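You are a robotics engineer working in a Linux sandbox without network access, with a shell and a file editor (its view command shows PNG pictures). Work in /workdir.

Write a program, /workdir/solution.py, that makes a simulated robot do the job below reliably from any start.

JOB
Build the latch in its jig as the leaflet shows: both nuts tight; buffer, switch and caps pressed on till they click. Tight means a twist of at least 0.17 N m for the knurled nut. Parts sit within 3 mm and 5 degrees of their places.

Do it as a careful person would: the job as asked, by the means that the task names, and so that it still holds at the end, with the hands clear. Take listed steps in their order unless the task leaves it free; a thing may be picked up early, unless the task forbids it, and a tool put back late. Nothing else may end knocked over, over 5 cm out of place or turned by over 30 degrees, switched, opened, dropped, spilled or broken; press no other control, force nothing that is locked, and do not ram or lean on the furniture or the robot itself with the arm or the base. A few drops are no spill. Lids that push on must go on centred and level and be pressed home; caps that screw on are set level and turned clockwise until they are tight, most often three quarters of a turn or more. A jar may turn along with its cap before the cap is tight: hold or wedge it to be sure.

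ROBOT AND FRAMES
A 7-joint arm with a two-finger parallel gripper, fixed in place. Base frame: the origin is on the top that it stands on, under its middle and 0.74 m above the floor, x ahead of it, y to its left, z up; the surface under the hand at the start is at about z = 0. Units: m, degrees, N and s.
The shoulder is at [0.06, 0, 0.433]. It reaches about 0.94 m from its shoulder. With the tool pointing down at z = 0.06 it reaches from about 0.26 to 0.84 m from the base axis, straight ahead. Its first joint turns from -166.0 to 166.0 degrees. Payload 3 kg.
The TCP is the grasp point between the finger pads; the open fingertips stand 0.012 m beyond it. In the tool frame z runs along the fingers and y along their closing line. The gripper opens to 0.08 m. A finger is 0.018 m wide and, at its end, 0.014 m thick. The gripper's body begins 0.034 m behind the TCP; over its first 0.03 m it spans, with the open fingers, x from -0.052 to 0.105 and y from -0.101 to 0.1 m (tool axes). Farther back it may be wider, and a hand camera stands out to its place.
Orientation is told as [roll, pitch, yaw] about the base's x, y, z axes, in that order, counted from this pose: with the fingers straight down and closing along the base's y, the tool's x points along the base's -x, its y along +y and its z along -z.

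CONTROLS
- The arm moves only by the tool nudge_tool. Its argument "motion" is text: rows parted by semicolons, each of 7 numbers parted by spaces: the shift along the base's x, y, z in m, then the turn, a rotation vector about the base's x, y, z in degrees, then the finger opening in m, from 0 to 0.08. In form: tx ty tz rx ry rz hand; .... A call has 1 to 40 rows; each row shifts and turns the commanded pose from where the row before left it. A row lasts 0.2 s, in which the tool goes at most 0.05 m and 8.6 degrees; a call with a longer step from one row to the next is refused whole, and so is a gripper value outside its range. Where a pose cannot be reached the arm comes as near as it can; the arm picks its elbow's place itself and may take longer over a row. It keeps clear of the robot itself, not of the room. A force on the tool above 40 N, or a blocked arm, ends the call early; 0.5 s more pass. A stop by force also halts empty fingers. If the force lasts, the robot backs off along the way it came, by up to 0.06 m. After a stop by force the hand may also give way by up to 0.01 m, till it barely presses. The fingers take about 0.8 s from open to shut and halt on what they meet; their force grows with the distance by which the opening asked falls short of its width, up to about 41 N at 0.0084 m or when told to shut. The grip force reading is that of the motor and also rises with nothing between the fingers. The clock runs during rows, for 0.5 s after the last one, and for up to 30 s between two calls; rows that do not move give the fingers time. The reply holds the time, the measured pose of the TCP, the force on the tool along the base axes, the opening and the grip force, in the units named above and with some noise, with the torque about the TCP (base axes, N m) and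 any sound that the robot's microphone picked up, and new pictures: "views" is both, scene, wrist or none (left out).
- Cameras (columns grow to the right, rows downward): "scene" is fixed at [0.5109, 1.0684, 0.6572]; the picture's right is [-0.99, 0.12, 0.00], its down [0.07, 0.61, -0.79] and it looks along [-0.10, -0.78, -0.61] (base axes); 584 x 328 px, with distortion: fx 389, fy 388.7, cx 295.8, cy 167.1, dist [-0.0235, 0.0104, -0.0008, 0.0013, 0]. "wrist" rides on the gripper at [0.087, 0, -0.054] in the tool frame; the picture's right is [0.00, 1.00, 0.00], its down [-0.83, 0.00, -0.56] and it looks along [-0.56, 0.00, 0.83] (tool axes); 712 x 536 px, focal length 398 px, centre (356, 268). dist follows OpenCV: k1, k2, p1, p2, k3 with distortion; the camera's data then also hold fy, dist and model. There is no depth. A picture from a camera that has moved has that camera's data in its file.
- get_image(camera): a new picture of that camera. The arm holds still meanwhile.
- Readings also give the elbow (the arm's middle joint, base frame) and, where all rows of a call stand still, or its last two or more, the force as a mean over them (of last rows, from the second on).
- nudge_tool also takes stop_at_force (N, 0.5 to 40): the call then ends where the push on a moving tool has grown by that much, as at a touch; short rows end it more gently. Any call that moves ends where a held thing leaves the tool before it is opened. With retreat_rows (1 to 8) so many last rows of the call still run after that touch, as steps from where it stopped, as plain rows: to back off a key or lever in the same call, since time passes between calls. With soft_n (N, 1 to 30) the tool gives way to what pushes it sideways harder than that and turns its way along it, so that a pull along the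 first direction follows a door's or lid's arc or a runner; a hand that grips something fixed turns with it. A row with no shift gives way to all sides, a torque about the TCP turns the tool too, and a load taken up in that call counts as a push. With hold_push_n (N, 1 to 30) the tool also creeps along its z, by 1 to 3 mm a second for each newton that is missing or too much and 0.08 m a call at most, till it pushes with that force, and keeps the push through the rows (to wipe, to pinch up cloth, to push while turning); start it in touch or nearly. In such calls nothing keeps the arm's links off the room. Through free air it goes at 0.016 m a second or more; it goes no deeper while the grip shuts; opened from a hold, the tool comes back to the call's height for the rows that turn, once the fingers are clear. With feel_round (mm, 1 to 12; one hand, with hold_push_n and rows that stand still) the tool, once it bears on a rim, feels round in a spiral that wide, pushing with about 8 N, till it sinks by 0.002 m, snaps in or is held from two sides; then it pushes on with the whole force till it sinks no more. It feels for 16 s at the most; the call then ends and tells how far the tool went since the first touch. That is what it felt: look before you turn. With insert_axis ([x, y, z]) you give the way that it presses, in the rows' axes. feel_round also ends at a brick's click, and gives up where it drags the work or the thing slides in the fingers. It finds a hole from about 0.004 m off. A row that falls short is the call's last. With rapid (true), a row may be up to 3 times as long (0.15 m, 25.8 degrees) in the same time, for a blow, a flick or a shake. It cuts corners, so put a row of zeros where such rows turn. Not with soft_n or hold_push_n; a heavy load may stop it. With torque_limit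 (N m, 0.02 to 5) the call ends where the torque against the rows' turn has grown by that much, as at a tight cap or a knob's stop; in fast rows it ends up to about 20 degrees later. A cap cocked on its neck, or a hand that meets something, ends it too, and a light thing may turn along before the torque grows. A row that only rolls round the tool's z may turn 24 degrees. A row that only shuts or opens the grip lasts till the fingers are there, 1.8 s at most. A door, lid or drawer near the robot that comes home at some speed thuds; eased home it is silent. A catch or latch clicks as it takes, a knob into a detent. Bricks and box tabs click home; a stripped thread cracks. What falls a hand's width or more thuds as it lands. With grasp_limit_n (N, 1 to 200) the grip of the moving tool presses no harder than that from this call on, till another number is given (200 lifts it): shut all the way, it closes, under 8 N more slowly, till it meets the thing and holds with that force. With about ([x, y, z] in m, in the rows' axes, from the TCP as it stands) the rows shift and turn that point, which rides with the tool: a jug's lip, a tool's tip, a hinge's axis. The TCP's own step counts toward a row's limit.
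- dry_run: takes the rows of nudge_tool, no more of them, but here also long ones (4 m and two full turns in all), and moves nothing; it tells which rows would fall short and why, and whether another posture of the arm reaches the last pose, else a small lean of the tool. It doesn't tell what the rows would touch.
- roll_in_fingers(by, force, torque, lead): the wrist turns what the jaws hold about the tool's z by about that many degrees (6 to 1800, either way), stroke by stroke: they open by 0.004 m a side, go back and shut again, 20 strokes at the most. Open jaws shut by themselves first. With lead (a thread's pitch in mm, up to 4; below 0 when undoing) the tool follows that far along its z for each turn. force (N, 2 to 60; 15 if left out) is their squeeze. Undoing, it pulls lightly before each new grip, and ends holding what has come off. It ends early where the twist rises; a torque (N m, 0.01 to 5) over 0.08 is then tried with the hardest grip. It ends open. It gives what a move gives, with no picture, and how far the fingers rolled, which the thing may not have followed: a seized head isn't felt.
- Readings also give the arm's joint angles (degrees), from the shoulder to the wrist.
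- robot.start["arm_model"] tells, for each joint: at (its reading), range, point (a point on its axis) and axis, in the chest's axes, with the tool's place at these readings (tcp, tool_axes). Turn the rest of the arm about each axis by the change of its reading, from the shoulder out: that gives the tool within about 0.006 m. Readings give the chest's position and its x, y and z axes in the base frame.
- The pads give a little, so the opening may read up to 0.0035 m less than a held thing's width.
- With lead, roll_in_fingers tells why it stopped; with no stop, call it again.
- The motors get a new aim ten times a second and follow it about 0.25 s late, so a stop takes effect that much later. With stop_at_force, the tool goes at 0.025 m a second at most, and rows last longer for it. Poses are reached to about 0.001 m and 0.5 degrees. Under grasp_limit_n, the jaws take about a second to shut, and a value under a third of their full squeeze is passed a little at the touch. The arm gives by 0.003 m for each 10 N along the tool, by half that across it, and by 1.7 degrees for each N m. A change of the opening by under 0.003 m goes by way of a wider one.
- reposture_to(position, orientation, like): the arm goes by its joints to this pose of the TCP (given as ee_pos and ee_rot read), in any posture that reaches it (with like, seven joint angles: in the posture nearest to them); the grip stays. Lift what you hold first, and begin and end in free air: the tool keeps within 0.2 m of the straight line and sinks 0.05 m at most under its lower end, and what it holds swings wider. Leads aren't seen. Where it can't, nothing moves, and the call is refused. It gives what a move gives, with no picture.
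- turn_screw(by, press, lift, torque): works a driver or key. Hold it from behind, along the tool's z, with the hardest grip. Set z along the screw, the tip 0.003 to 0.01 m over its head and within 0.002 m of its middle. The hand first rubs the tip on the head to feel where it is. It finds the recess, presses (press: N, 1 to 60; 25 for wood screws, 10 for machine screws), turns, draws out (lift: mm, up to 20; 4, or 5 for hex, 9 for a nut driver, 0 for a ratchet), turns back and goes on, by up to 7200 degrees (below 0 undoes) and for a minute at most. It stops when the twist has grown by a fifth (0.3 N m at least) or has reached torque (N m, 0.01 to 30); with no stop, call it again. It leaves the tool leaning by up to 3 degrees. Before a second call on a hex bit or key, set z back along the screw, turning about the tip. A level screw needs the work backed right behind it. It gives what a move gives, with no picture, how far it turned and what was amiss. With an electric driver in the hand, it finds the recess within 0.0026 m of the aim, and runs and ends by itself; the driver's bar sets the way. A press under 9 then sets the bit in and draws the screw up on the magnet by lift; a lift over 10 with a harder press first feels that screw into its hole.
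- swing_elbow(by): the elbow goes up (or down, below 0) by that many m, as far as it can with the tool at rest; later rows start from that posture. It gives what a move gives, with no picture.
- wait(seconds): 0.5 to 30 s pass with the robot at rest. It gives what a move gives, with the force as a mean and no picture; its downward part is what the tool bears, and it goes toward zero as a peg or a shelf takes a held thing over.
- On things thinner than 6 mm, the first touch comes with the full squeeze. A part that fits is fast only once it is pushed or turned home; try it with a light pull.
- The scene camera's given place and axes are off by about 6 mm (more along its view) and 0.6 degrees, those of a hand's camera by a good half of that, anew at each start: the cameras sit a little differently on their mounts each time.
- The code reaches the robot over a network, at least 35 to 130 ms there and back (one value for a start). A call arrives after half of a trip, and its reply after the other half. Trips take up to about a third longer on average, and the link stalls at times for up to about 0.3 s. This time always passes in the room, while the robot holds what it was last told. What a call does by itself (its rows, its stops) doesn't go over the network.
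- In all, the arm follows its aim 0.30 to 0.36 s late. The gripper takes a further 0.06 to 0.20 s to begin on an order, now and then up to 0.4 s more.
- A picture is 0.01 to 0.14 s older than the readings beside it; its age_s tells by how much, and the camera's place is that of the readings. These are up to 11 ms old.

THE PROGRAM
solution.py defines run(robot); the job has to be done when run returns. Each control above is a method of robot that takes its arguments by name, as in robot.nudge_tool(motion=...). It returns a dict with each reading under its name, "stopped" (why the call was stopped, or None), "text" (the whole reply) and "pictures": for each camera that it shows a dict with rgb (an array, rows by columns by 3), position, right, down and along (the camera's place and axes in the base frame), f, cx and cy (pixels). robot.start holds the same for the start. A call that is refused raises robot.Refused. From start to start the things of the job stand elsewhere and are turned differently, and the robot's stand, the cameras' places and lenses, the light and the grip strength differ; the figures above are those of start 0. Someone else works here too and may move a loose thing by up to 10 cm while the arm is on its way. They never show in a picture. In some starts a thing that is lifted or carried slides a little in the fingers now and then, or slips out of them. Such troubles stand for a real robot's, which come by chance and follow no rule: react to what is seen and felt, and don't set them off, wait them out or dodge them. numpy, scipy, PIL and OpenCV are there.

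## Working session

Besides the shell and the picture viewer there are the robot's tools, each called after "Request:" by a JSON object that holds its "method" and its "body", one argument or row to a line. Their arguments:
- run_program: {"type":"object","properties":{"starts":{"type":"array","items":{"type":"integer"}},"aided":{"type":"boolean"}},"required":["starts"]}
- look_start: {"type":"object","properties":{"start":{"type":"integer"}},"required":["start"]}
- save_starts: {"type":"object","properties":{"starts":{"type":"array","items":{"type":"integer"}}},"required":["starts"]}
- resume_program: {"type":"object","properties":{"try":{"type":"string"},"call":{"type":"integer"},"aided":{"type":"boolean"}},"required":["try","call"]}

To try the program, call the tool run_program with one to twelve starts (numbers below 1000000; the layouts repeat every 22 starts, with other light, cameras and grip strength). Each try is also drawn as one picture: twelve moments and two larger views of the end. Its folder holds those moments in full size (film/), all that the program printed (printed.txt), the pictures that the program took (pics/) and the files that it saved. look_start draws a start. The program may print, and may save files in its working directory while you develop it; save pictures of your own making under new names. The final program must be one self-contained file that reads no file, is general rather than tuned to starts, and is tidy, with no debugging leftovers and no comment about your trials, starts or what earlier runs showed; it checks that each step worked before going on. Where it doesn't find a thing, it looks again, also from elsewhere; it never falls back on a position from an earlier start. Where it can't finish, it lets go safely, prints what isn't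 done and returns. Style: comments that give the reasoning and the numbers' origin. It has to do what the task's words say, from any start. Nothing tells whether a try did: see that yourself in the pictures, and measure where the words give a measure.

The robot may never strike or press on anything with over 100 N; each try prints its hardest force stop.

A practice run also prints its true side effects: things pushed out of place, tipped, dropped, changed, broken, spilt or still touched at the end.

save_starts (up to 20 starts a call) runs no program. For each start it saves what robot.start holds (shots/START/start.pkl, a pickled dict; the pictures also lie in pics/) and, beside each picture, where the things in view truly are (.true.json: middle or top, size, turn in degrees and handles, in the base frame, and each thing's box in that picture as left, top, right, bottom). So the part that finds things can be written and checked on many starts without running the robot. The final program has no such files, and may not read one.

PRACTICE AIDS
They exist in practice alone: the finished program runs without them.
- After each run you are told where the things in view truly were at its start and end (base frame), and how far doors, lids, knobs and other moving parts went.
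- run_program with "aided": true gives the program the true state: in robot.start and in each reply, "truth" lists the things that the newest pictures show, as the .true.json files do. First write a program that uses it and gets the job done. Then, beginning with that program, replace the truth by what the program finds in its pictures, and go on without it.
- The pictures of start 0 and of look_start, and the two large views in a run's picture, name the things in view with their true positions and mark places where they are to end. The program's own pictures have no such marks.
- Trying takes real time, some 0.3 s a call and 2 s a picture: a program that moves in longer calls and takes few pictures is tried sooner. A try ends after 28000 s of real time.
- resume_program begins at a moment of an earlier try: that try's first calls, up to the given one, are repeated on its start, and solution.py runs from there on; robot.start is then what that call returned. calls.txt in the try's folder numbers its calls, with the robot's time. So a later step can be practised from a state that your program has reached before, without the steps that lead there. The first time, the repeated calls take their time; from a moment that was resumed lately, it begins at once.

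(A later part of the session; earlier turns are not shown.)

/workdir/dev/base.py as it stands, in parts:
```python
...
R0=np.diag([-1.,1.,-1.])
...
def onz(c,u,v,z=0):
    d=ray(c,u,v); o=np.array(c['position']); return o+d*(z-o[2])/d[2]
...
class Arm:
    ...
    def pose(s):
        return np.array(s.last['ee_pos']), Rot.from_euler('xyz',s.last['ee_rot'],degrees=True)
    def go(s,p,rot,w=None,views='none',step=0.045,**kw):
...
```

Request:
{"method": "run_program", "body": {
  "starts": [0]
}}

```text
start 0: the program ran to its end; ended at 16 s after 12 calls; force stops 0; side effects: none; picture: runs/004_start0/film.png
truly, at the start (base frame, m): back plate middle [0.457, 0.548, 0.019], turned -99.0 degrees; forked claw middle [0.63, 0.275, 0.005], turned 109.0 degrees; pawl middle [0.362, 0.32, 0.014], turned 72.0 degrees; flanged bush middle [0.711, 0.427, 0.01], turned 153.0 degrees; coil spring middle [0.399, 0.403, 0.004], turned 165.0 degrees; spacer sleeve middle [0.346, 0.387, 0.01], turned 52.0 degrees; flanged bush middle [0.495, 0.191, 0.01], turned -69.0 degrees; coil spring middle [0.255, 0.319, 0.004], turned 179.0 degrees; spacer sleeve middle [0.654, 0.429, 0.01], turned 69.0 degrees; cover plate middle [0.259, 0.149, 0.01], turned -121.0 degrees; release lever middle [0.263, -0.15, 0.011], turned 120.0 degrees; rubber buffer middle [0.607, 0.53, 0.008], turned 52.0 degrees; sensor switch middle [0.405, 0.137, 0.008], turned -166.0 degrees; knurled nut middle [0.442, 0.086, 0.008], turned -173.0 degrees; push cap middle [0.559, 0.445, 0.007], turned -55.0 degrees; knurled nut middle [0.388, 0.001, 0.008], turned -128.0 degrees
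truly, at the end (base frame, m): back plate middle [0.457, 0.548, 0.019], turned -99.0 degrees; forked claw middle [0.63, 0.275, 0.005], turned 109.0 degrees; pawl middle [0.362, 0.32, 0.014], turned 72.0 degrees; flanged bush middle [0.711, 0.427, 0.01], turned 153.0 degrees; coil spring middle [0.399, 0.403, 0.004], turned 165.0 degrees; spacer sleeve middle [0.346, 0.387, 0.01], turned 52.0 degrees; flanged bush middle [0.495, 0.191, 0.01], turned -69.0 degrees; coil spring middle [0.255, 0.319, 0.004], turned 179.0 degrees; spacer sleeve middle [0.654, 0.429, 0.01], turned 69.0 degrees; cover plate middle [0.259, 0.149, 0.01], turned -121.0 degrees; release lever middle [0.263, -0.15, 0.011], turned 120.0 degrees; rubber buffer middle [0.607, 0.53, 0.008], turned 52.0 degrees; sensor switch middle [0.405, 0.137, 0.008], turned -166.0 degrees; knurled nut middle [0.442, 0.086, 0.008], turned -173.0 degrees; push cap middle [0.559, 0.445, 0.007], turned -55.0 degrees; knurled nut middle [0.388, 0.001, 0.008], turned -128.0 degrees
[0.536 0.157 0.279] [0.5365, 0.1573, 0.2771] [-0.1, -24.8, -34.0] None
[0.743 0.168 0.285] [0.745, 0.167, 0.2845] [-0.2, -24.7, -34.0] None
[0.674 0.064 0.285] [0.6727, 0.0646, 0.2855] [0.3, -25.3, -34.0] None
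[ 0.605 -0.04   0.285] [0.6058, -0.04, 0.285] [0.1, -25.0, -33.9] None
[ 0.573 -0.019  0.202] [0.5727, -0.0184, 0.2026] [0.0, -25.1, -33.9] None
[0.642 0.085 0.202] [0.6412, 0.0855, 0.2019] [-0.2, -24.9, -33.9] None
[0.712 0.189 0.202] [0.7122, 0.19, 0.2023] [-0.1, -24.9, -34.4] None
[0.695 0.2   0.137] [0.6959, 0.1989, 0.1366] [0.3, -15.3, -34.2] None
[0.626 0.096 0.137] [0.6262, 0.0966, 0.1371] [0.2, -14.9, -33.6] None
[ 0.557 -0.008  0.137] [0.5551, -0.0073, 0.1372] [-0.2, -15.1, -33.9] None
taken
```

```bash
cd /workdir; ls runs/004_start0 runs/004_start0/pics; cat runs/004_start0/calls.txt | cut -c1-200; python3 -c "
import cv2,numpy as np,glob
fs=sorted(glob.glob('runs/004_start0/pics/*wrist.png'))
print(fs)
for k,f in enumerate(fs):
    im=cv2.imread(f)[::-1,::-1]
    cv2.imwrite(f'/tmp/l{k}.png',cv2.resize(im,None,fx=2,fy=2,interpolation=cv2.INTER_CUBIC))
"
```

```text
runs/004_start0:
calls.txt
film
film.png
pics
printed.txt
solution.py

runs/004_start0/pics:
000_scene.json
000_scene.png
000_wrist.json
000_wrist.png
002_wrist.json
002_wrist.png
003_wrist.json
003_wrist.png
005_wrist.json
005_wrist.png
006_wrist.json
006_wrist.png
007_wrist.json
007_wrist.png
008_wrist.json
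008_wrist.png
010_wrist.json
010_wrist.png
011_wrist.json
011_wrist.png
012_wrist.json
012_wrist.png
013_wrist.json
013_wrist.png
015_scene.json
015_scene.png
1 1.7 s nudge_tool
2 3.7 s nudge_tool
3 5.5 s nudge_tool
4 6.8 s nudge_tool
5 8.1 s nudge_tool
6 9.4 s nudge_tool
7 10.7 s nudge_tool
8 12.0 s nudge_tool
9 13.2 s nudge_tool
10 14.5 s nudge_tool
11 15.8 s nudge_tool
12 15.8 s get_image
['runs/004_start0/pics/000_wrist.png', 'runs/004_start0/pics/002_wrist.png', 'runs/004_start0/pics/003_wrist.png', 'runs/004_start0/pics/005_wrist.png', 'runs/004_start0/pics/006_wrist.png', 'runs/004_start0/pics/007_wrist.png', 'runs/004_start0/pics/008_wrist.png', 'runs/004_start0/pics/010_wrist.png', 'runs/004_start0/pics/011_wrist.png', 'runs/004_start0/pics/012_wrist.png', 'runs/004_start0/pics/013_wrist.png']
```

View /tmp/l1.png

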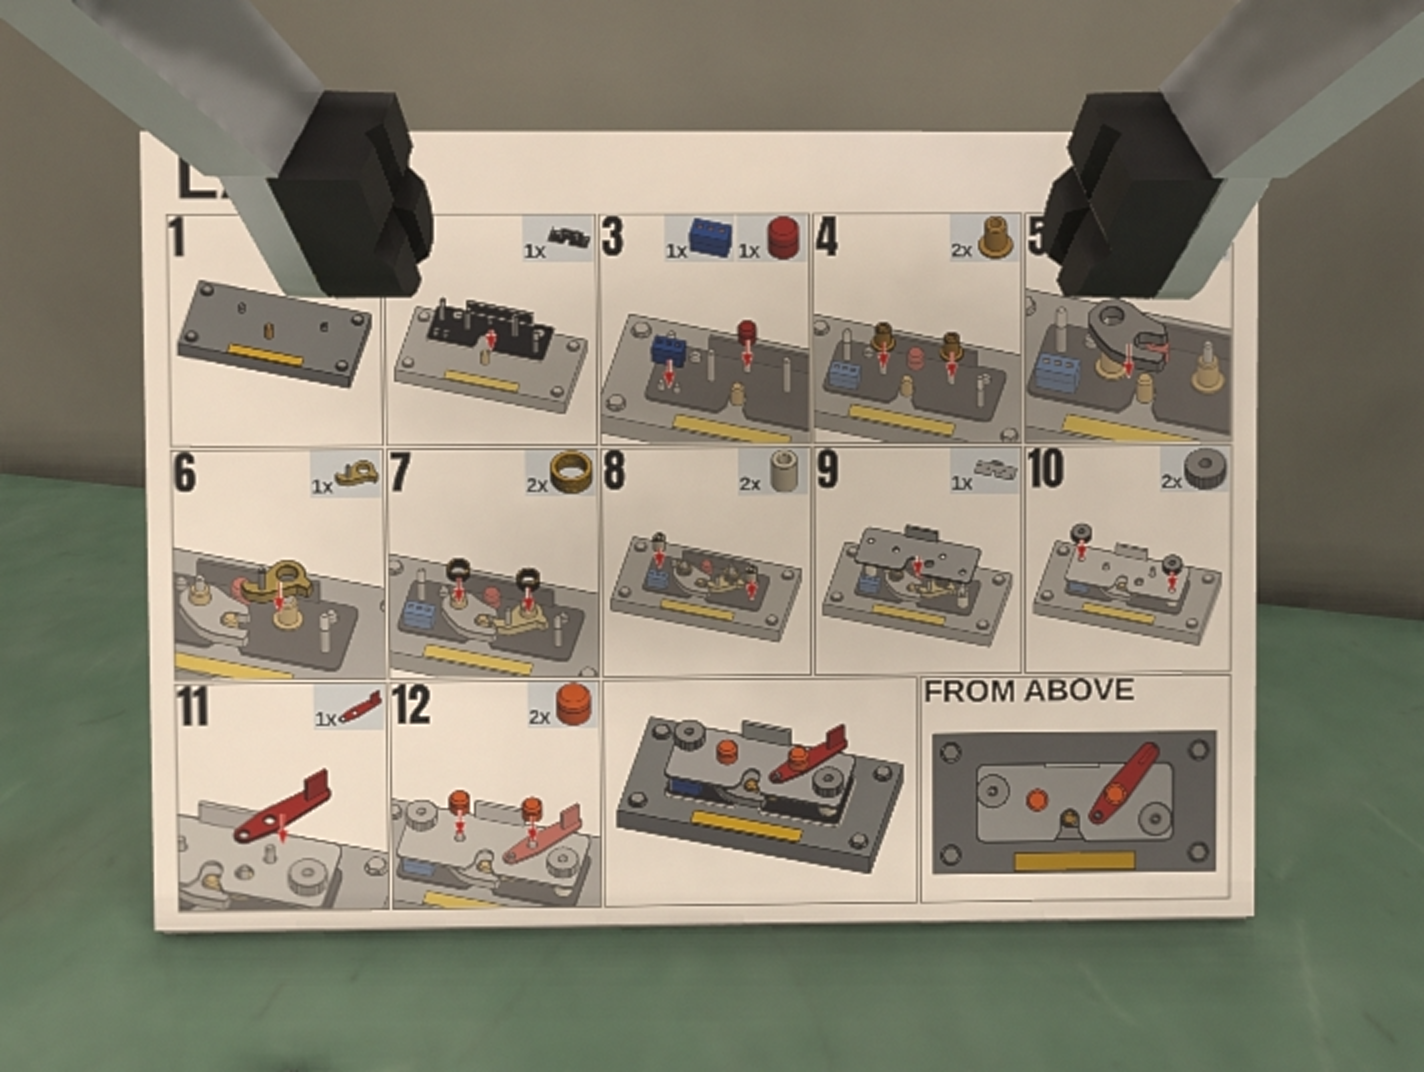

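```bash
cd /workdir; python3 -c "
import cv2,numpy as np,glob
fs=sorted(glob.glob('runs/004_start0/pics/*wrist.png'))[2:]
ims=[cv2.imread(f)[::-1,::-1][140:] for f in fs]
cv2.imwrite('/tmp/a.png',cv2.resize(np.vstack([ims[0],ims[2]]),None,fx=2,fy=2,interpolation=cv2.INTER_CUBIC))
cv2.imwrite('/tmp/b.png',cv2.resize(np.vstack([ims[5],ims[8]]),None,fx=2,fy=2,interpolation=cv2.INTER_CUBIC))
"
```

```text
(no output)
```

View /tmp/a.png

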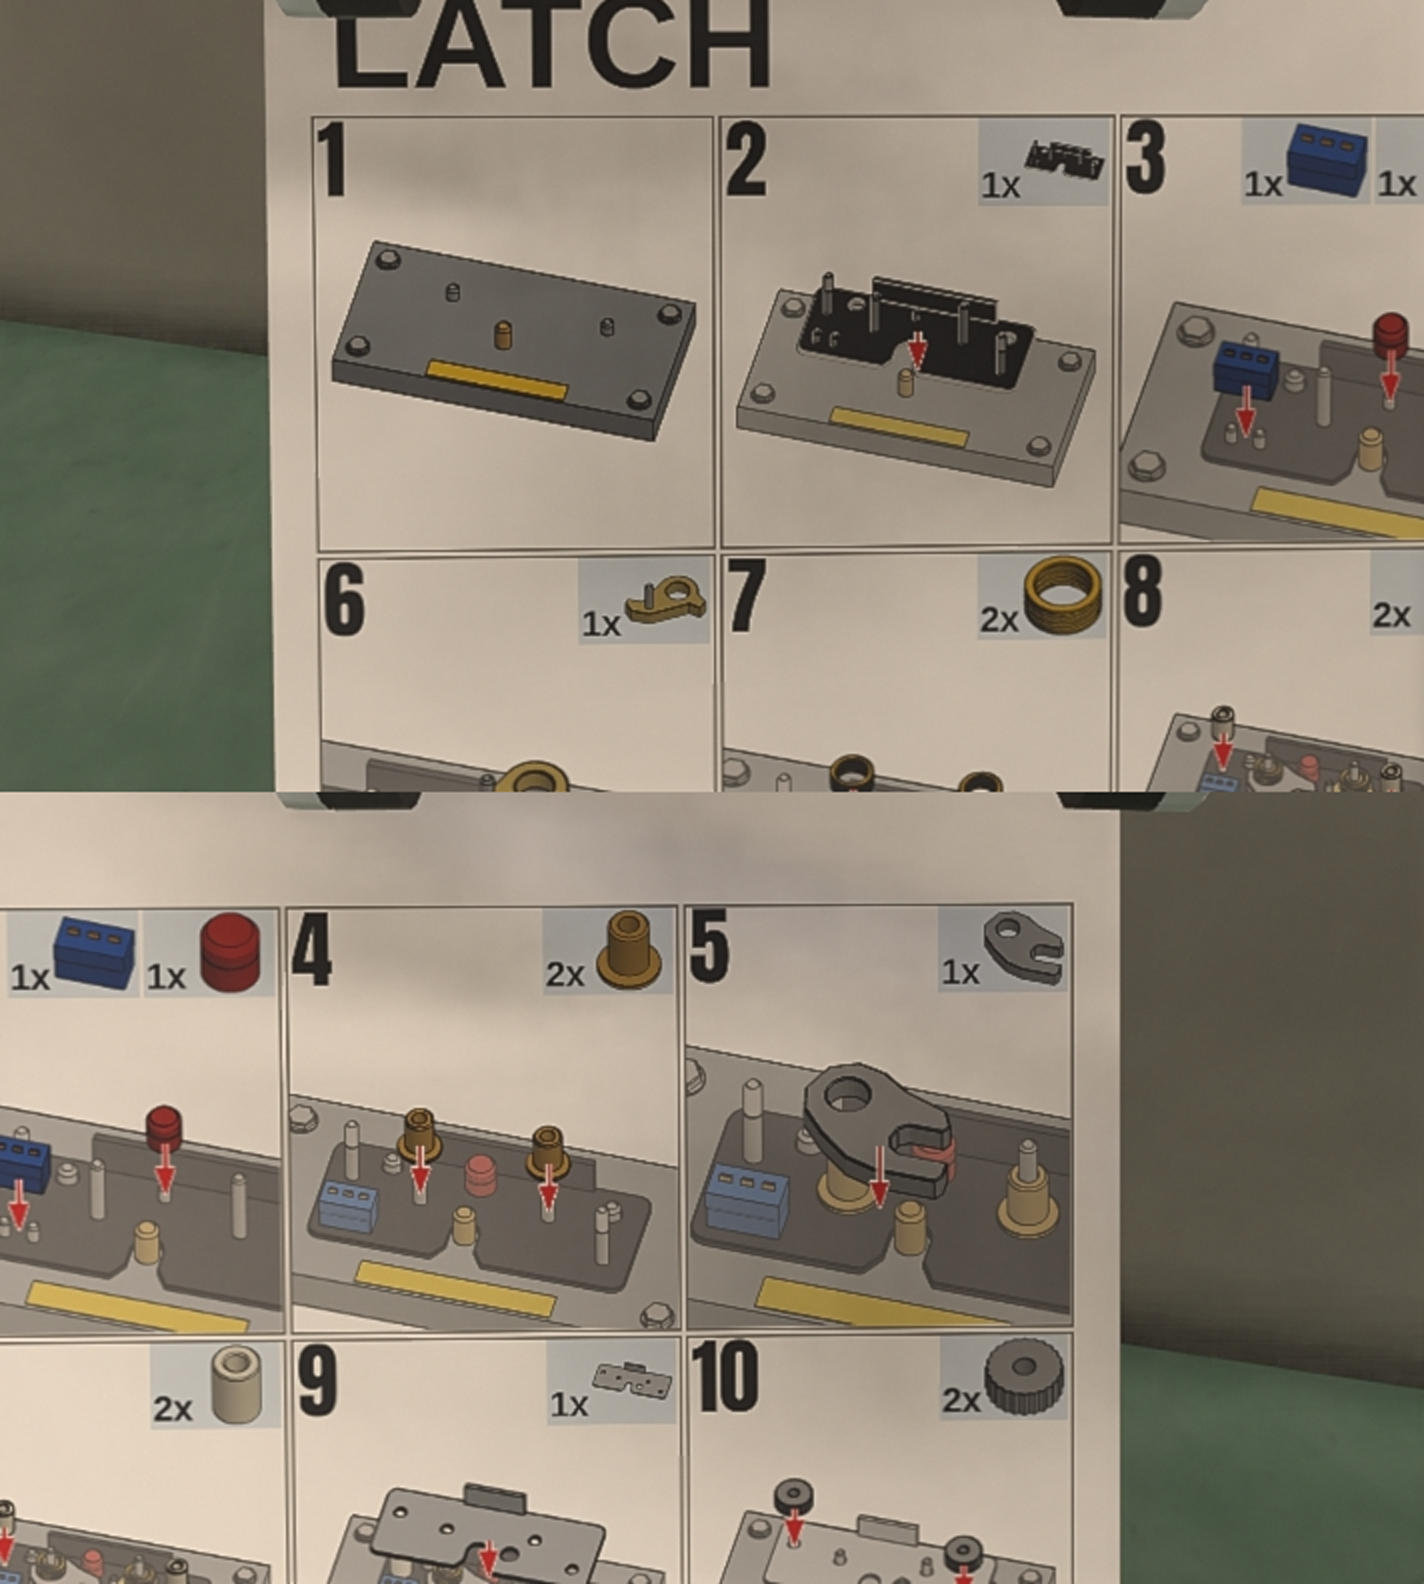

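View /tmp/b.png

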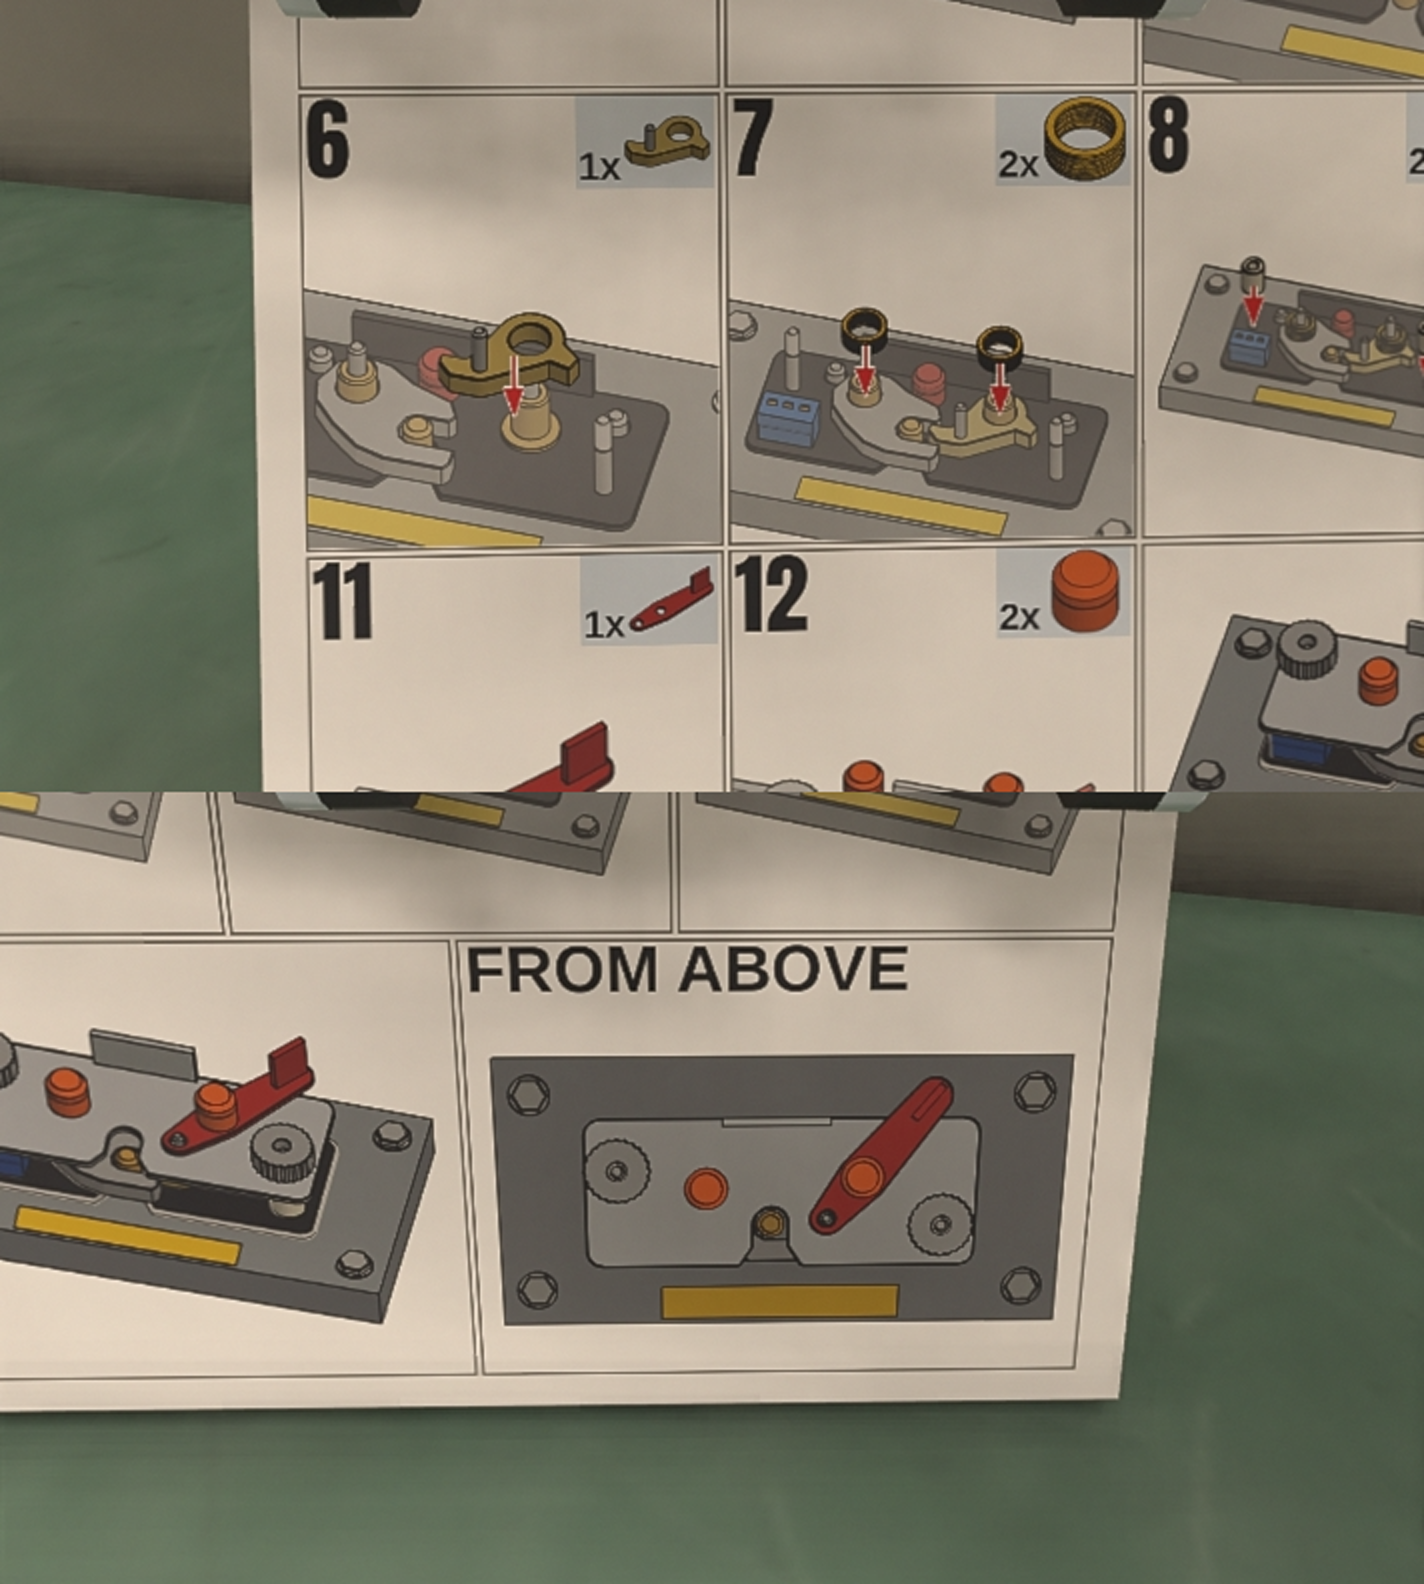

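```bash
cd /workdir; python3 -c "
import json,collections
d=collections.defaultdict(collections.Counter)
for i in range(22):
  for c in ('scene','wrist'):
    for t in json.load(open(f'shots/{i}/pics/000_{c}.true.json'))['things']:
        d[t['name']][(tuple(t['size']),t['tilt'],tuple(t['foot_top_z']),tuple(k for k in t if k not in ('name','centre','size','yaw','tilt','foot_top_z','box')))]+=1
for k,v in d.items(): print(k,dict(v))
"
cat dev/base.py > solution.py; cat >> solution.py <<'EOF'
CAM=np.array([0.087,0,-0.054]); AL=np.array([-0.562,0,0.827])
log=[]
def look(arm,name,target,dist,yaw,pitch=0,roll=0):
    rot=Rot.from_euler('z',yaw,degrees=True)*Rot.from_euler('y',pitch,degrees=True)*Rot.from_euler('x',roll,degrees=True)
    M=rot.as_matrix()@R0
    p=np.array(target)-M@AL*dist-M@CAM
    arm.go(p,rot)
    r=arm.r.wait(seconds=0.5); arm.last=r
    q=arm.r.get_image(camera='wrist')
    if not log: print(q.keys(), r['text'])
    print(name,np.round(p,3),r['ee_pos'],r['ee_rot'],r['stopped'],r['joint angles'])
    log.append(dict(name=name,pic=q['pictures']['wrist'],ee_pos=r['ee_pos'],ee_rot=r['ee_rot'],q=r['joint angles']))
    return r
def run(robot):
    arm=Arm(robot)
    arm.go([0.40,0.05,0.30],0)
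    arm.go([0.48,0.28,0.25],0)
    J=[0.485,0.288,0.016]
    for yaw in (-34,10,56,100,146):
        look(arm,'jig',J,0.17,yaw)
    look(arm,'jig',J,0.16,146,30)
    look(arm,'jig',J,0.16,56,30)
    look(arm,'jig',J,0.16,-34,30)
    for name,c,yaws,d in [('back',[0.457,0.548,0.015],(-9,36,81,126,171),0.15),('pawl',[0.362,0.32,0.01],(150,90,30,-30),0.135),('cover',[0.259,0.149,0.005],(-31,),0.15),('claw',[0.63,0.275,0.005],(20,-30),0.135)]:
        arm.go([*c[:2],0.15],yaws[0])
        for yaw in yaws: look(arm,name,c,d,yaw)
        look(arm,name,c,d,yaws[-1],30)
        if name=='back': look(arm,name,c,d,-9,30)
        arm.go([*arm.pose()[0][:2],0.15],yaws[-1])
    pickle.dump(log,open('views0.pkl','wb'))
EOF
```

```text
back plate {((0.146, 0.058, 0.037), 0, (0.0, 0.037), ()): 44}
forked claw {((0.052, 0.043, 0.009), 0, (0.0, 0.009), ()): 44}
pawl {((0.045, 0.034, 0.027), 0, (0.0, 0.027), ()): 42}
flanged bush {((0.02, 0.02, 0.02), 0, (0.0, 0.02), ()): 88}
coil spring {((0.019, 0.019, 0.009), 0, (0.0, 0.009), ()): 88}
spacer sleeve {((0.014, 0.014, 0.02), 0, (0.0, 0.02), ()): 88}
cover plate {((0.146, 0.058, 0.02), 0, (0.0, 0.02), ()): 44}
release lever {((0.051, 0.061, 0.021), 0, (0.0, 0.021), ()): 44}
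rubber buffer {((0.014, 0.014, 0.015), 0, (0.0, 0.015), ()): 44}
sensor switch {((0.024, 0.013, 0.016), 0, (0.0, 0.016), ()): 44}
knurled nut {((0.025, 0.025, 0.015), 0, (0.0, 0.015), ()): 82}
push cap {((0.016, 0.016, 0.014), 0, (0.0, 0.015), ()): 48}
leaflet {((0.42, 0.193, 0.265), 0, (0.0, 0.265), ()): 2}
```

```bash
cd /workdir; python3 -c "
import cv2,numpy as np
ims=[cv2.imread(f'shots/{i}/pics/000_scene.png') for i in (0,1,11,13)]
cr=[ims[0][20:180,330:560],ims[1][60:220,354:584],ims[2][100:260,354:584],ims[3][0:160,60:290]]
cr=[cv2.resize(c,None,fx=3,fy=3,interpolation=cv2.INTER_CUBIC) for c in cr]
cv2.imwrite('/tmp/a.png',np.vstack([np.hstack(cr[:2]),np.hstack(cr[2:])]))
"
```

```text
(no output)
```

View /tmp/a.png

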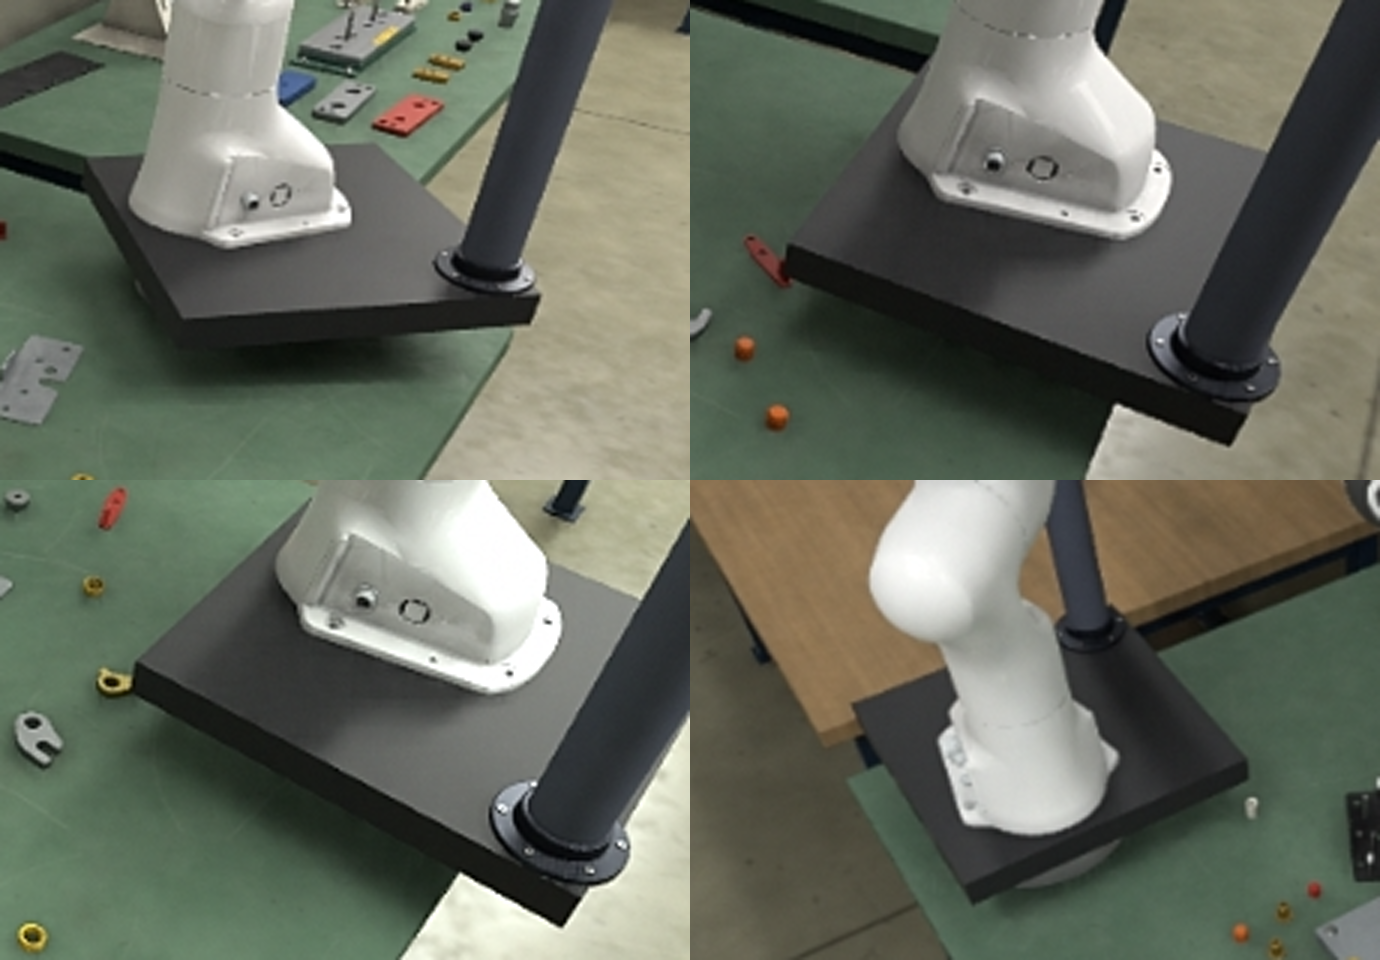

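```bash
cd /workdir; python3 -c "
import sys; sys.path.insert(0,'dev')
from base import *
def c(i): return pickle.load(open(f'shots/{i}/start.pkl','rb'))['pictures']['scene']
for i,(x0,y0),(ox,oy),pts in [(0,(330,20),(0,0),[(85,158),(183,320),(540,293),(378,145)]),(1,(354,60),(690,0),[(787,245),(1245,415)]),(11,(354,100),(0,480),[(134,663),(578,895)]),(13,(60,0),(690,480),[(853,703),(973,886),(1248,760)])]:
    for p in pts: print(i,onz(c(i),x0+(p[0]-ox)/3,y0+(p[1]-oy)/3,0.1).round(3))
import json
for i in range(22):
    t=json.load(open(f'shots/{i}/pics/000_scene.true.json'))['things']
    t=sorted(t,key=lambda x:np.hypot(*x['centre'][:2]))
    print(i,[(x['name'][-6:],x['centre'][:2]) for x in t[:2]+t[-2:]])
"
```

```text
0 [ 0.15  -0.141  0.1  ]
0 [0.148 0.209 0.1  ]
0 [-0.2    0.203  0.1  ]
0 [-0.198 -0.137  0.1  ]
1 [0.144 0.22  0.1  ]
1 [-0.199  0.22   0.1  ]
11 [0.166 0.213 0.1  ]
11 [-0.179  0.206  0.1  ]
13 [-0.233 -0.136  0.1  ]
13 [ 0.127 -0.132  0.1  ]
13 [0.124 0.209 0.1  ]
0 [(' plate', [0.259, 0.149]), (' lever', [0.263, -0.15]), ('buffer', [0.607, 0.53]), ('d bush', [0.711, 0.427])]
1 [(' lever', [0.189, 0.127]), ('sh cap', [0.156, 0.249]), ('sleeve', [0.483, 0.635]), ('switch', [0.409, 0.709])]
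2 [('pawl', [0.179, -0.083]), ('d claw', [0.15, 0.23]), ('d bush', [0.703, 0.336]), (' plate', [0.793, 0.396])]
3 [('pawl', [0.014, 0.233]), ('d claw', [0.147, 0.239]), ('d bush', [0.228, 0.644]), (' plate', [0.133, 0.764])]
4 [('sleeve', [0.257, 0.099]), ('buffer', [0.293, 0.146]), (' plate', [0.714, 0.348]), (' lever', [0.817, 0.228])]
5 [('d bush', [0.301, -0.008]), ('sleeve', [0.324, -0.084]), ('pawl', [0.83, -0.226]), ('ed nut', [0.815, -0.364])]
6 [('d claw', [0.299, 0.073]), (' plate', [0.345, -0.107]), ('d bush', [0.525, 0.387]), (' plate', [0.694, 0.25])]
7 [('ed nut', [0.201, -0.052]), ('spring', [0.182, -0.154]), ('sleeve', [0.786, 0.248]), (' plate', [0.713, 0.46])]
8 [(' lever', [0.188, -0.111]), ('sh cap', [0.259, 0.081]), ('buffer', [0.692, 0.258]), (' plate', [0.723, 0.157])]
9 [('pawl', [0.252, 0.053]), (' lever', [0.273, -0.132]), ('sleeve', [0.835, 0.297]), ('switch', [0.81, 0.379])]
10 [(' lever', [0.278, 0.035]), ('ed nut', [0.285, -0.056]), (' plate', [0.745, 0.217]), ('switch', [0.685, 0.37])]
11 [('pawl', [0.185, 0.153]), ('spring', [0.278, 0.053]), ('sleeve', [0.275, 0.598]), (' plate', [0.384, 0.69])]
12 [(' lever', [0.215, 0.169]), ('spring', [0.284, -0.063]), (' plate', [0.551, 0.529]), ('sleeve', [0.774, 0.325])]
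13 [('sleeve', [0.137, 0.22]), ('d bush', [0.296, 0.168]), (' lever', [0.855, 0.144]), ('pawl', [0.866, 0.231])]
14 [('buffer', [0.26, 0.035]), ('d bush', [0.302, 0.178]), (' plate', [0.721, 0.326]), ('ed nut', [0.862, 0.249])]
15 [('spring', [0.208, 0.102]), ('ed nut', [0.238, 0.05]), ('sleeve', [0.771, 0.311]), ('d bush', [0.635, 0.588])]
16 [(' plate', [0.193, 0.105]), ('spring', [0.236, -0.147]), (' plate', [0.542, -0.454]), ('ed nut', [0.78, -0.407])]
17 [('pawl', [0.258, -0.074]), (' lever', [0.21, 0.208]), ('d bush', [0.687, 0.4]), ('sleeve', [0.749, 0.421])]
18 [('ed nut', [0.2, 0.02]), ('spring', [0.195, 0.114]), ('sh cap', [0.657, 0.329]), (' plate', [0.834, 0.34])]
19 [('d claw', [0.222, -0.088]), ('ed nut', [0.324, -0.055]), (' plate', [0.773, 0.267]), ('sleeve', [0.844, 0.119])]
20 [('ed nut', [0.245, -0.059]), (' lever', [0.026, 0.261]), (' plate', [0.353, 0.619]), ('switch', [0.266, 0.672])]
21 [(' lever', [0.179, 0.046]), ('ed nut', [0.305, -0.149]), ('sh cap', [0.577, 0.551]), (' plate', [0.781, 0.394])]
```

```bash
cd /workdir; sed -i "s/('cover',\[0.259,0.149,0.005\],(-31,),0.15)/('cover',[0.259,0.149,0.005],(90,120,150,180,210),0.15)/; s/(150,90,30,-30),0.135/(-30,30,90,150),0.135/" solution.py; sed -i "s/('claw',\[0.63,0.275,0.005\],(20,-30),0.135)/('lever',[0.263,-0.15,0.005],(160,120,80),0.135),('switch',[0.405,0.137,0.008],(14,60,104,150),0.135),('claw',[0.63,0.275,0.005],(20,-30,-70),0.135)/; s/arm.go(\[\*c\[:2\],0.15\],yaws\[0\])/arm.go([0.42,0.2,0.2],(yaws[0]+arm.pose()[1].as_euler('zyx',degrees=True)[0]%360*0+70)\/2); arm.go([*c[:2],0.15],yaws[0])/" solution.py; tail -22 solution.py
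```

```text
    q=arm.r.get_image(camera='wrist')
    if not log: print(q.keys(), r['text'])
    print(name,np.round(p,3),r['ee_pos'],r['ee_rot'],r['stopped'],r['joint angles'])
    log.append(dict(name=name,pic=q['pictures']['wrist'],ee_pos=r['ee_pos'],ee_rot=r['ee_rot'],q=r['joint angles']))
    return r
def run(robot):
    arm=Arm(robot)
    arm.go([0.40,0.05,0.30],0)
    arm.go([0.48,0.28,0.25],0)
    J=[0.485,0.288,0.016]
    for yaw in (-34,10,56,100,146):
        look(arm,'jig',J,0.17,yaw)
    look(arm,'jig',J,0.16,146,30)
    look(arm,'jig',J,0.16,56,30)
    look(arm,'jig',J,0.16,-34,30)
    for name,c,yaws,d in [('back',[0.457,0.548,0.015],(-9,36,81,126,171),0.15),('pawl',[0.362,0.32,0.01],(-30,30,90,150),0.135),('cover',[0.259,0.149,0.005],(90,120,150,180,210),0.15),('lever',[0.263,-0.15,0.005],(160,120,80),0.135),('switch',[0.405,0.137,0.008],(14,60,104,150),0.135),('claw',[0.63,0.275,0.005],(20,-30,-70),0.135)]:
        arm.go([0.42,0.2,0.2],(yaws[0]+arm.pose()[1].as_euler('zyx',degrees=True)[0]%360*0+70)/2); arm.go([*c[:2],0.15],yaws[0])
        for yaw in yaws: look(arm,name,c,d,yaw)
        look(arm,name,c,d,yaws[-1],30)
        if name=='back': look(arm,name,c,d,-9,30)
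        arm.go([*arm.pose()[0][:2],0.15],yaws[-1])
    pickle.dump(log,open('views0.pkl','wb'))
```

Request:
{"method": "run_program", "body": {
  "starts": [0],
  "aided": true
}}

```text
start 0: the program ran to its end; ended at 159 s after 137 calls; force stops 0; side effects: none; picture: runs/005_start0/film.png
truly, at the start (base frame, m): back plate middle [0.457, 0.548, 0.019], turned -99.0 degrees; forked claw middle [0.63, 0.275, 0.005], turned 109.0 degrees; pawl middle [0.362, 0.32, 0.014], turned 72.0 degrees; flanged bush middle [0.711, 0.427, 0.01], turned 153.0 degrees; coil spring middle [0.399, 0.403, 0.004], turned 165.0 degrees; spacer sleeve middle [0.346, 0.387, 0.01], turned 52.0 degrees; flanged bush middle [0.495, 0.191, 0.01], turned -69.0 degrees; coil spring middle [0.255, 0.319, 0.004], turned 179.0 degrees; spacer sleeve middle [0.654, 0.429, 0.01], turned 69.0 degrees; cover plate middle [0.259, 0.149, 0.01], turned -121.0 degrees; release lever middle [0.263, -0.15, 0.011], turned 120.0 degrees; rubber buffer middle [0.607, 0.53, 0.008], turned 52.0 degrees; sensor switch middle [0.405, 0.137, 0.008], turned -166.0 degrees; knurled nut middle [0.442, 0.086, 0.008], turned -173.0 degrees; push cap middle [0.559, 0.445, 0.007], turned -55.0 degrees; knurled nut middle [0.388, 0.001, 0.008], turned -128.0 degrees
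truly, at the end (base frame, m): back plate middle [0.457, 0.548, 0.019], turned -99.0 degrees; forked claw middle [0.63, 0.275, 0.005], turned 109.0 degrees; pawl middle [0.362, 0.32, 0.014], turned 72.0 degrees; flanged bush middle [0.711, 0.427, 0.01], turned 153.0 degrees; coil spring middle [0.399, 0.403, 0.004], turned 165.0 degrees; spacer sleeve middle [0.346, 0.387, 0.01], turned 52.0 degrees; flanged bush middle [0.495, 0.191, 0.01], turned -69.0 degrees; coil spring middle [0.255, 0.319, 0.004], turned 179.0 degrees; spacer sleeve middle [0.654, 0.429, 0.01], turned 69.0 degrees; cover plate middle [0.259, 0.149, 0.01], turned -121.0 degrees; release lever middle [0.263, -0.15, 0.011], turned 120.0 degrees; rubber buffer middle [0.607, 0.53, 0.008], turned 52.0 degrees; sensor switch middle [0.405, 0.137, 0.008], turned -166.0 degrees; knurled nut middle [0.442, 0.086, 0.008], turned -173.0 degrees; push cap middle [0.559, 0.445, 0.007], turned -55.0 degrees; knurled nut middle [0.388, 0.001, 0.008], turned -128.0 degrees
 None [0.9, 43.4, 34.9, 135.6, -74.7, 24.0, -48.8]
pawl [0.329 0.339 0.054] [0.329, 0.3391, 0.054] [0.3, 29.6, 150.2] None [24.9, 41.4, 29.1, 133.3, -89.7, 47.6, -17.9]
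cover [0.259 0.152 0.075] [0.2589, 0.1527, 0.0754] [0.1, -0.3, 90.3] None [87.8, 31.8, -26.7, 157.7, 116.2, 15.5, -142.6]
cover [0.258 0.151 0.075] [0.2585, 0.1509, 0.0742] [0.4, 0.1, 119.8] None [94.4, 33.9, -31.5, 158.5, 114.0, 18.8, -167.7]
cover [0.257 0.15  0.075] [0.2565, 0.1513, 0.0754] [-0.3, -0.1, 150.0] None [101.6, 35.9, -36.6, 159.5, 114.9, 22.7, -196.1]
cover [0.256 0.149 0.075] [0.2555, 0.1489, 0.074] [0.0, 0.1, 179.9] None [134.4, 59.9, -54.0, 163.7, 116.5, 51.3, -208.7]
cover [0.257 0.148 0.075] [0.2563, 0.1484, 0.0748] [0.0, 0.1, -175.5] None [141.6, 68.7, -55.3, 164.8, 118.6, 60.6, -208.6]
cover [0.227 0.13  0.064] [0.2563, 0.1484, 0.0748] [0.0, 0.1, -175.5] None [141.6, 68.7, -55.3, 164.8, 118.6, 60.6, -208.6]
lever [ 0.253 -0.146  0.063] [0.3053, -0.0605, 0.1574] [0.1, -0.1, 148.7] None [114.1, 98.7, -67.8, 173.7, 112.8, 96.4, -208.8]
lever [ 0.257 -0.14   0.063] [0.2573, -0.1403, 0.0625] [0.0, 0.0, 119.9] None [84.5, 88.8, -50.0, 166.4, 129.0, 80.2, -204.8]
lever [ 0.265 -0.139  0.063] [0.2658, -0.1393, 0.063] [0.1, -0.2, 80.1] None [77.9, 81.5, -52.9, 164.5, 124.1, 72.6, -169.3]
lever [ 0.27  -0.112  0.049] [0.2708, -0.1121, 0.049] [-0.2, 29.9, 79.7] None [95.1, 78.1, -37.1, 158.8, 114.2, 37.4, -134.5]
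switch [0.416 0.14  0.066] [0.4161, 0.139, 0.0655] [0.0, -0.1, 14.1] None [103.3, 68.8, -59.1, 143.5, 102.2, 54.8, -52.4]
switch [0.411 0.147 0.066] [0.4103, 0.1479, 0.0652] [0.0, 0.0, 60.1] None [106.7, 71.5, -60.0, 143.9, 103.5, 57.6, -96.2]
switch [0.402 0.148 0.066] [0.4028, 0.1481, 0.0652] [0.0, 0.0, 103.7] None [110.4, 75.1, -61.0, 145.3, 105.8, 61.4, -138.7]
switch [0.395 0.143 0.066] [0.3955, 0.1426, 0.0659] [0.0, 0.1, 150.0] None [114.1, 79.8, -61.9, 147.0, 108.7, 66.3, -184.3]
switch [0.372 0.156 0.052] [0.3714, 0.1563, 0.0534] [-0.1, 30.0, 150.1] None [131.8, 82.7, -46.1, 146.9, 117.5, 31.7, -166.1]
claw [0.64  0.279 0.063] [0.6409, 0.2796, 0.0627] [0.1, 0.0, 20.5] None [77.9, 83.1, -63.6, 93.7, 84.3, 63.5, -33.4]
claw [0.64  0.269 0.063] [0.64, 0.2696, 0.0631] [0.2, 0.0, -30.1] None [78.3, 83.3, -64.1, 95.1, 85.2, 63.6, 15.8]
claw [0.634 0.265 0.063] [0.6336, 0.2644, 0.0621] [0.2, -0.1, -69.8] None [79.6, 83.8, -64.7, 97.0, 86.6, 64.0, 54.6]
claw [0.643 0.239 0.049] [0.6431, 0.2395, 0.0492] [-0.2, 30.0, -70.1] None [60.7, 76.3, -55.7, 93.6, 97.2, 78.7, 37.2]
```

```bash
cd /workdir; head -40 runs/005_start0/printed.txt | cut -c1-220; ls runs/005_start0 | head; ls *.pkl; python3 -c "
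import pickle,cv2,numpy as np
L=pickle.load(open('runs/005_start0/views0.pkl','rb'))
print([(i,l['name']) for i,l in enumerate(L)])
ims=[L[i]['pic']['rgb'][...,::-1] for i in (0,6,10,13,16,19)]
cv2.imwrite('/tmp/a.png',np.vstack([np.hstack(ims[i*2:i*2+2]) for i in range(3)]))
"
```

```text
dict_keys(['stopped', 'text', 'taken', 'truth', 'pictures']) time: 6.2
ee_pos: [0.4786, 0.292, 0.1024]
ee_rot: [0.4, -0.2, -33.8]
force: [0.2, -0.2, 0.3]
mean force: [0.14, 0.09, 0.28]
wrist_torque: [-0.03, -0.03, -0.01]
grip_width: 0.0799
grasp_force: 0.0
joint angles: [24.9, 32.6, 7.7, 131.8, -15.5, 15.9, 80.0]
elbow: [0.2696, 0.1094, 0.6547]
chest position: [-0.0002, 0.0001, 0.4329]
chest axes: [[1.0, 0.0, 0.0], [0.0, 1.0, 0.0], [0.0, 0.0, 1.0]]
jig [0.478 0.293 0.103] [0.4786, 0.292, 0.1024] [0.4, -0.2, -33.8] None [24.9, 32.6, 7.7, 131.8, -15.5, 15.9, 80.0]
jig [0.477 0.287 0.103] [0.4762, 0.2861, 0.1026] [0.1, 0.4, 9.9] None [14.9, 33.5, 15.5, 131.6, -27.4, 18.2, 44.3]
jig [0.48  0.281 0.103] [0.4807, 0.2807, 0.1033] [0.1, -0.3, 55.9] None [4.4, 35.6, 23.6, 130.5, -40.6, 20.7, 6.8]
jig [0.486 0.28  0.103] [0.4866, 0.2797, 0.1023] [-0.4, 0.1, 100.0] None [-3.1, 38.6, 30.2, 128.5, -49.7, 24.5, -31.7]
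jig [0.492 0.283 0.103] [0.4918, 0.2832, 0.1025] [0.0, 0.1, 146.1] None [-10.9, 43.1, 38.1, 126.2, -57.4, 30.1, -73.7]
jig [0.455 0.308 0.085] [0.4546, 0.3094, 0.0854] [0.1, 29.8, 146.1] None [16.8, 38.6, 24.5, 126.9, -85.6, 42.8, -32.1]
jig [0.505 0.318 0.085] [0.5048, 0.3172, 0.086] [-0.1, 29.8, 56.0] None [14.6, 52.0, 26.2, 98.1, -32.4, 67.9, 2.5]
jig [0.515 0.268 0.085] [0.516, 0.2672, 0.0841] [-0.1, 30.1, -34.1] None [-3.0, 45.9, 26.8, 115.1, 7.4, 41.3, 47.2]
back [0.46  0.548 0.085] [0.4604, 0.5477, 0.0858] [0.4, 0.2, -9.0] None [37.0, 55.0, 18.6, 91.3, -24.7, 37.5, 77.0]
back [0.459 0.55  0.085] [0.4589, 0.5502, 0.0852] [0.1, -0.1, 36.0] None [31.7, 57.4, 25.3, 90.1, -33.9, 40.2, 37.1]
back [0.457 0.551 0.085] [0.4583, 0.5508, 0.0851] [-0.1, 0.0, 81.0] None [26.0, 60.4, 32.7, 89.2, -43.2, 43.6, -3.2]
back [0.455 0.55  0.085] [0.4548, 0.5505, 0.0853] [-0.2, 0.0, 125.9] None [21.1, 63.4, 39.2, 89.2, -51.2, 46.6, -44.2]
back [0.454 0.548 0.085] [0.4542, 0.5486, 0.0852] [0.2, 0.3, 170.9] None [17.9, 65.8, 43.7, 89.0, -56.6, 49.4, -87.1]
back [0.42  0.554 0.074] [0.4205, 0.5539, 0.074] [0.0, 29.5, 171.1] None [35.2, 57.4, 29.6, 96.0, -82.1, 49.6, -54.1]
back [0.494 0.542 0.074] [0.4675, 0.5463, 0.0744] [0.1, 30.1, -72.9] None [-10.7, 98.5, 69.5, 94.2, -85.9, 42.8, -208.5]
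pawl [0.372 0.314 0.068] [0.3719, 0.3132, 0.0679] [0.2, -0.1, -29.7] None [25.2, 35.2, 11.3, 138.9, -46.5, 8.9, 110.3]
pawl [0.372 0.326 0.068] [0.3723, 0.3261, 0.0679] [0.0, 0.0, 29.9] None [16.5, 37.8, 20.1, 135.7, -56.5, 14.6, 58.3]
pawl [0.362 0.331 0.068] [0.3618, 0.3306, 0.0684] [-0.2, 0.0, 90.0] None [7.9, 40.7, 28.7, 134.9, -67.5, 19.9, 6.5]
pawl [0.352 0.326 0.068] [0.3523, 0.3256, 0.0674] [0.0, 0.0, 149.9] None [0.9, 43.4, 34.9, 135.6, -74.7, 24.0, -48.8]
pawl [0.329 0.339 0.054] [0.329, 0.3391, 0.054] [0.3, 29.6, 150.2] None [24.9, 41.4, 29.1, 133.3, -89.7, 47.6, -17.9]
cover [0.259 0.152 0.075] [0.2589, 0.1527, 0.0754] [0.1, -0.3, 90.3] None [87.8, 31.8, -26.7, 157.7, 116.2, 15.5, -142.6]
cover [0.258 0.151 0.075] [0.2585, 0.1509, 0.0742] [0.4, 0.1, 119.8] None [94.4, 33.9, -31.5, 158.5, 114.0, 18.8, -167.7]
cover [0.257 0.15  0.075] [0.2565, 0.1513, 0.0754] [-0.3, -0.1, 150.0] None [101.6, 35.9, -36.6, 159.5, 114.9, 22.7, -196.1]
cover [0.256 0.149 0.075] [0.2555, 0.1489, 0.074] [0.0, 0.1, 179.9] None [134.4, 59.9, -54.0, 163.7, 116.5, 51.3, -208.7]
cover [0.257 0.148 0.075] [0.2563, 0.1484, 0.0748] [0.0, 0.1, -175.5] None [141.6, 68.7, -55.3, 164.8, 118.6, 60.6, -208.6]
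cover [0.227 0.13  0.064] [0.2563, 0.1484, 0.0748] [0.0, 0.1, -175.5] None [141.6, 68.7, -55.3, 164.8, 118.6, 60.6, -208.6]
lever [ 0.253 -0.146  0.063] [0.3053, -0.0605, 0.1574] [0.1, -0.1, 148.7] None [114.1, 98.7, -67.8, 173.7, 112.8, 96.4, -208.8]
lever [ 0.257 -0.14   0.063] [0.2573, -0.1403, 0.0625] [0.0, 0.0, 119.9] None [84.5, 88.8, -50.0, 166.4, 129.0, 80.2, -204.8]
calls.txt
film
film.png
pics
printed.txt
solution.py
views0.pkl
[(0, 'jig'), (1, 'jig'), (2, 'jig'), (3, 'jig'), (4, 'jig'), (5, 'jig'), (6, 'jig'), (7, 'jig'), (8, 'back'), (9, 'back'), (10, 'back'), (11, 'back'), (12, 'back'), (13, 'back'), (14, 'back'), (15, 'pawl'), (16, 'pawl'), (17, 'pawl'), (18, 'pawl'), (19, 'pawl'), (20, 'cover'), (21, 'cover'), (22, 'cover'), (23, 'cover'), (24, 'cover'), (25, 'cover'), (26, 'lever'), (27, 'lever'), (28, 'lever'), (29, 'lever'), (30, 'switch'), (31, 'switch'), (32, 'switch'), (33, 'switch'), (34, 'switch'), (35, 'claw'), (36, 'claw'), (37, 'claw'), (38, 'claw')]ls: cannot access '*.pkl': No such file or directory
```

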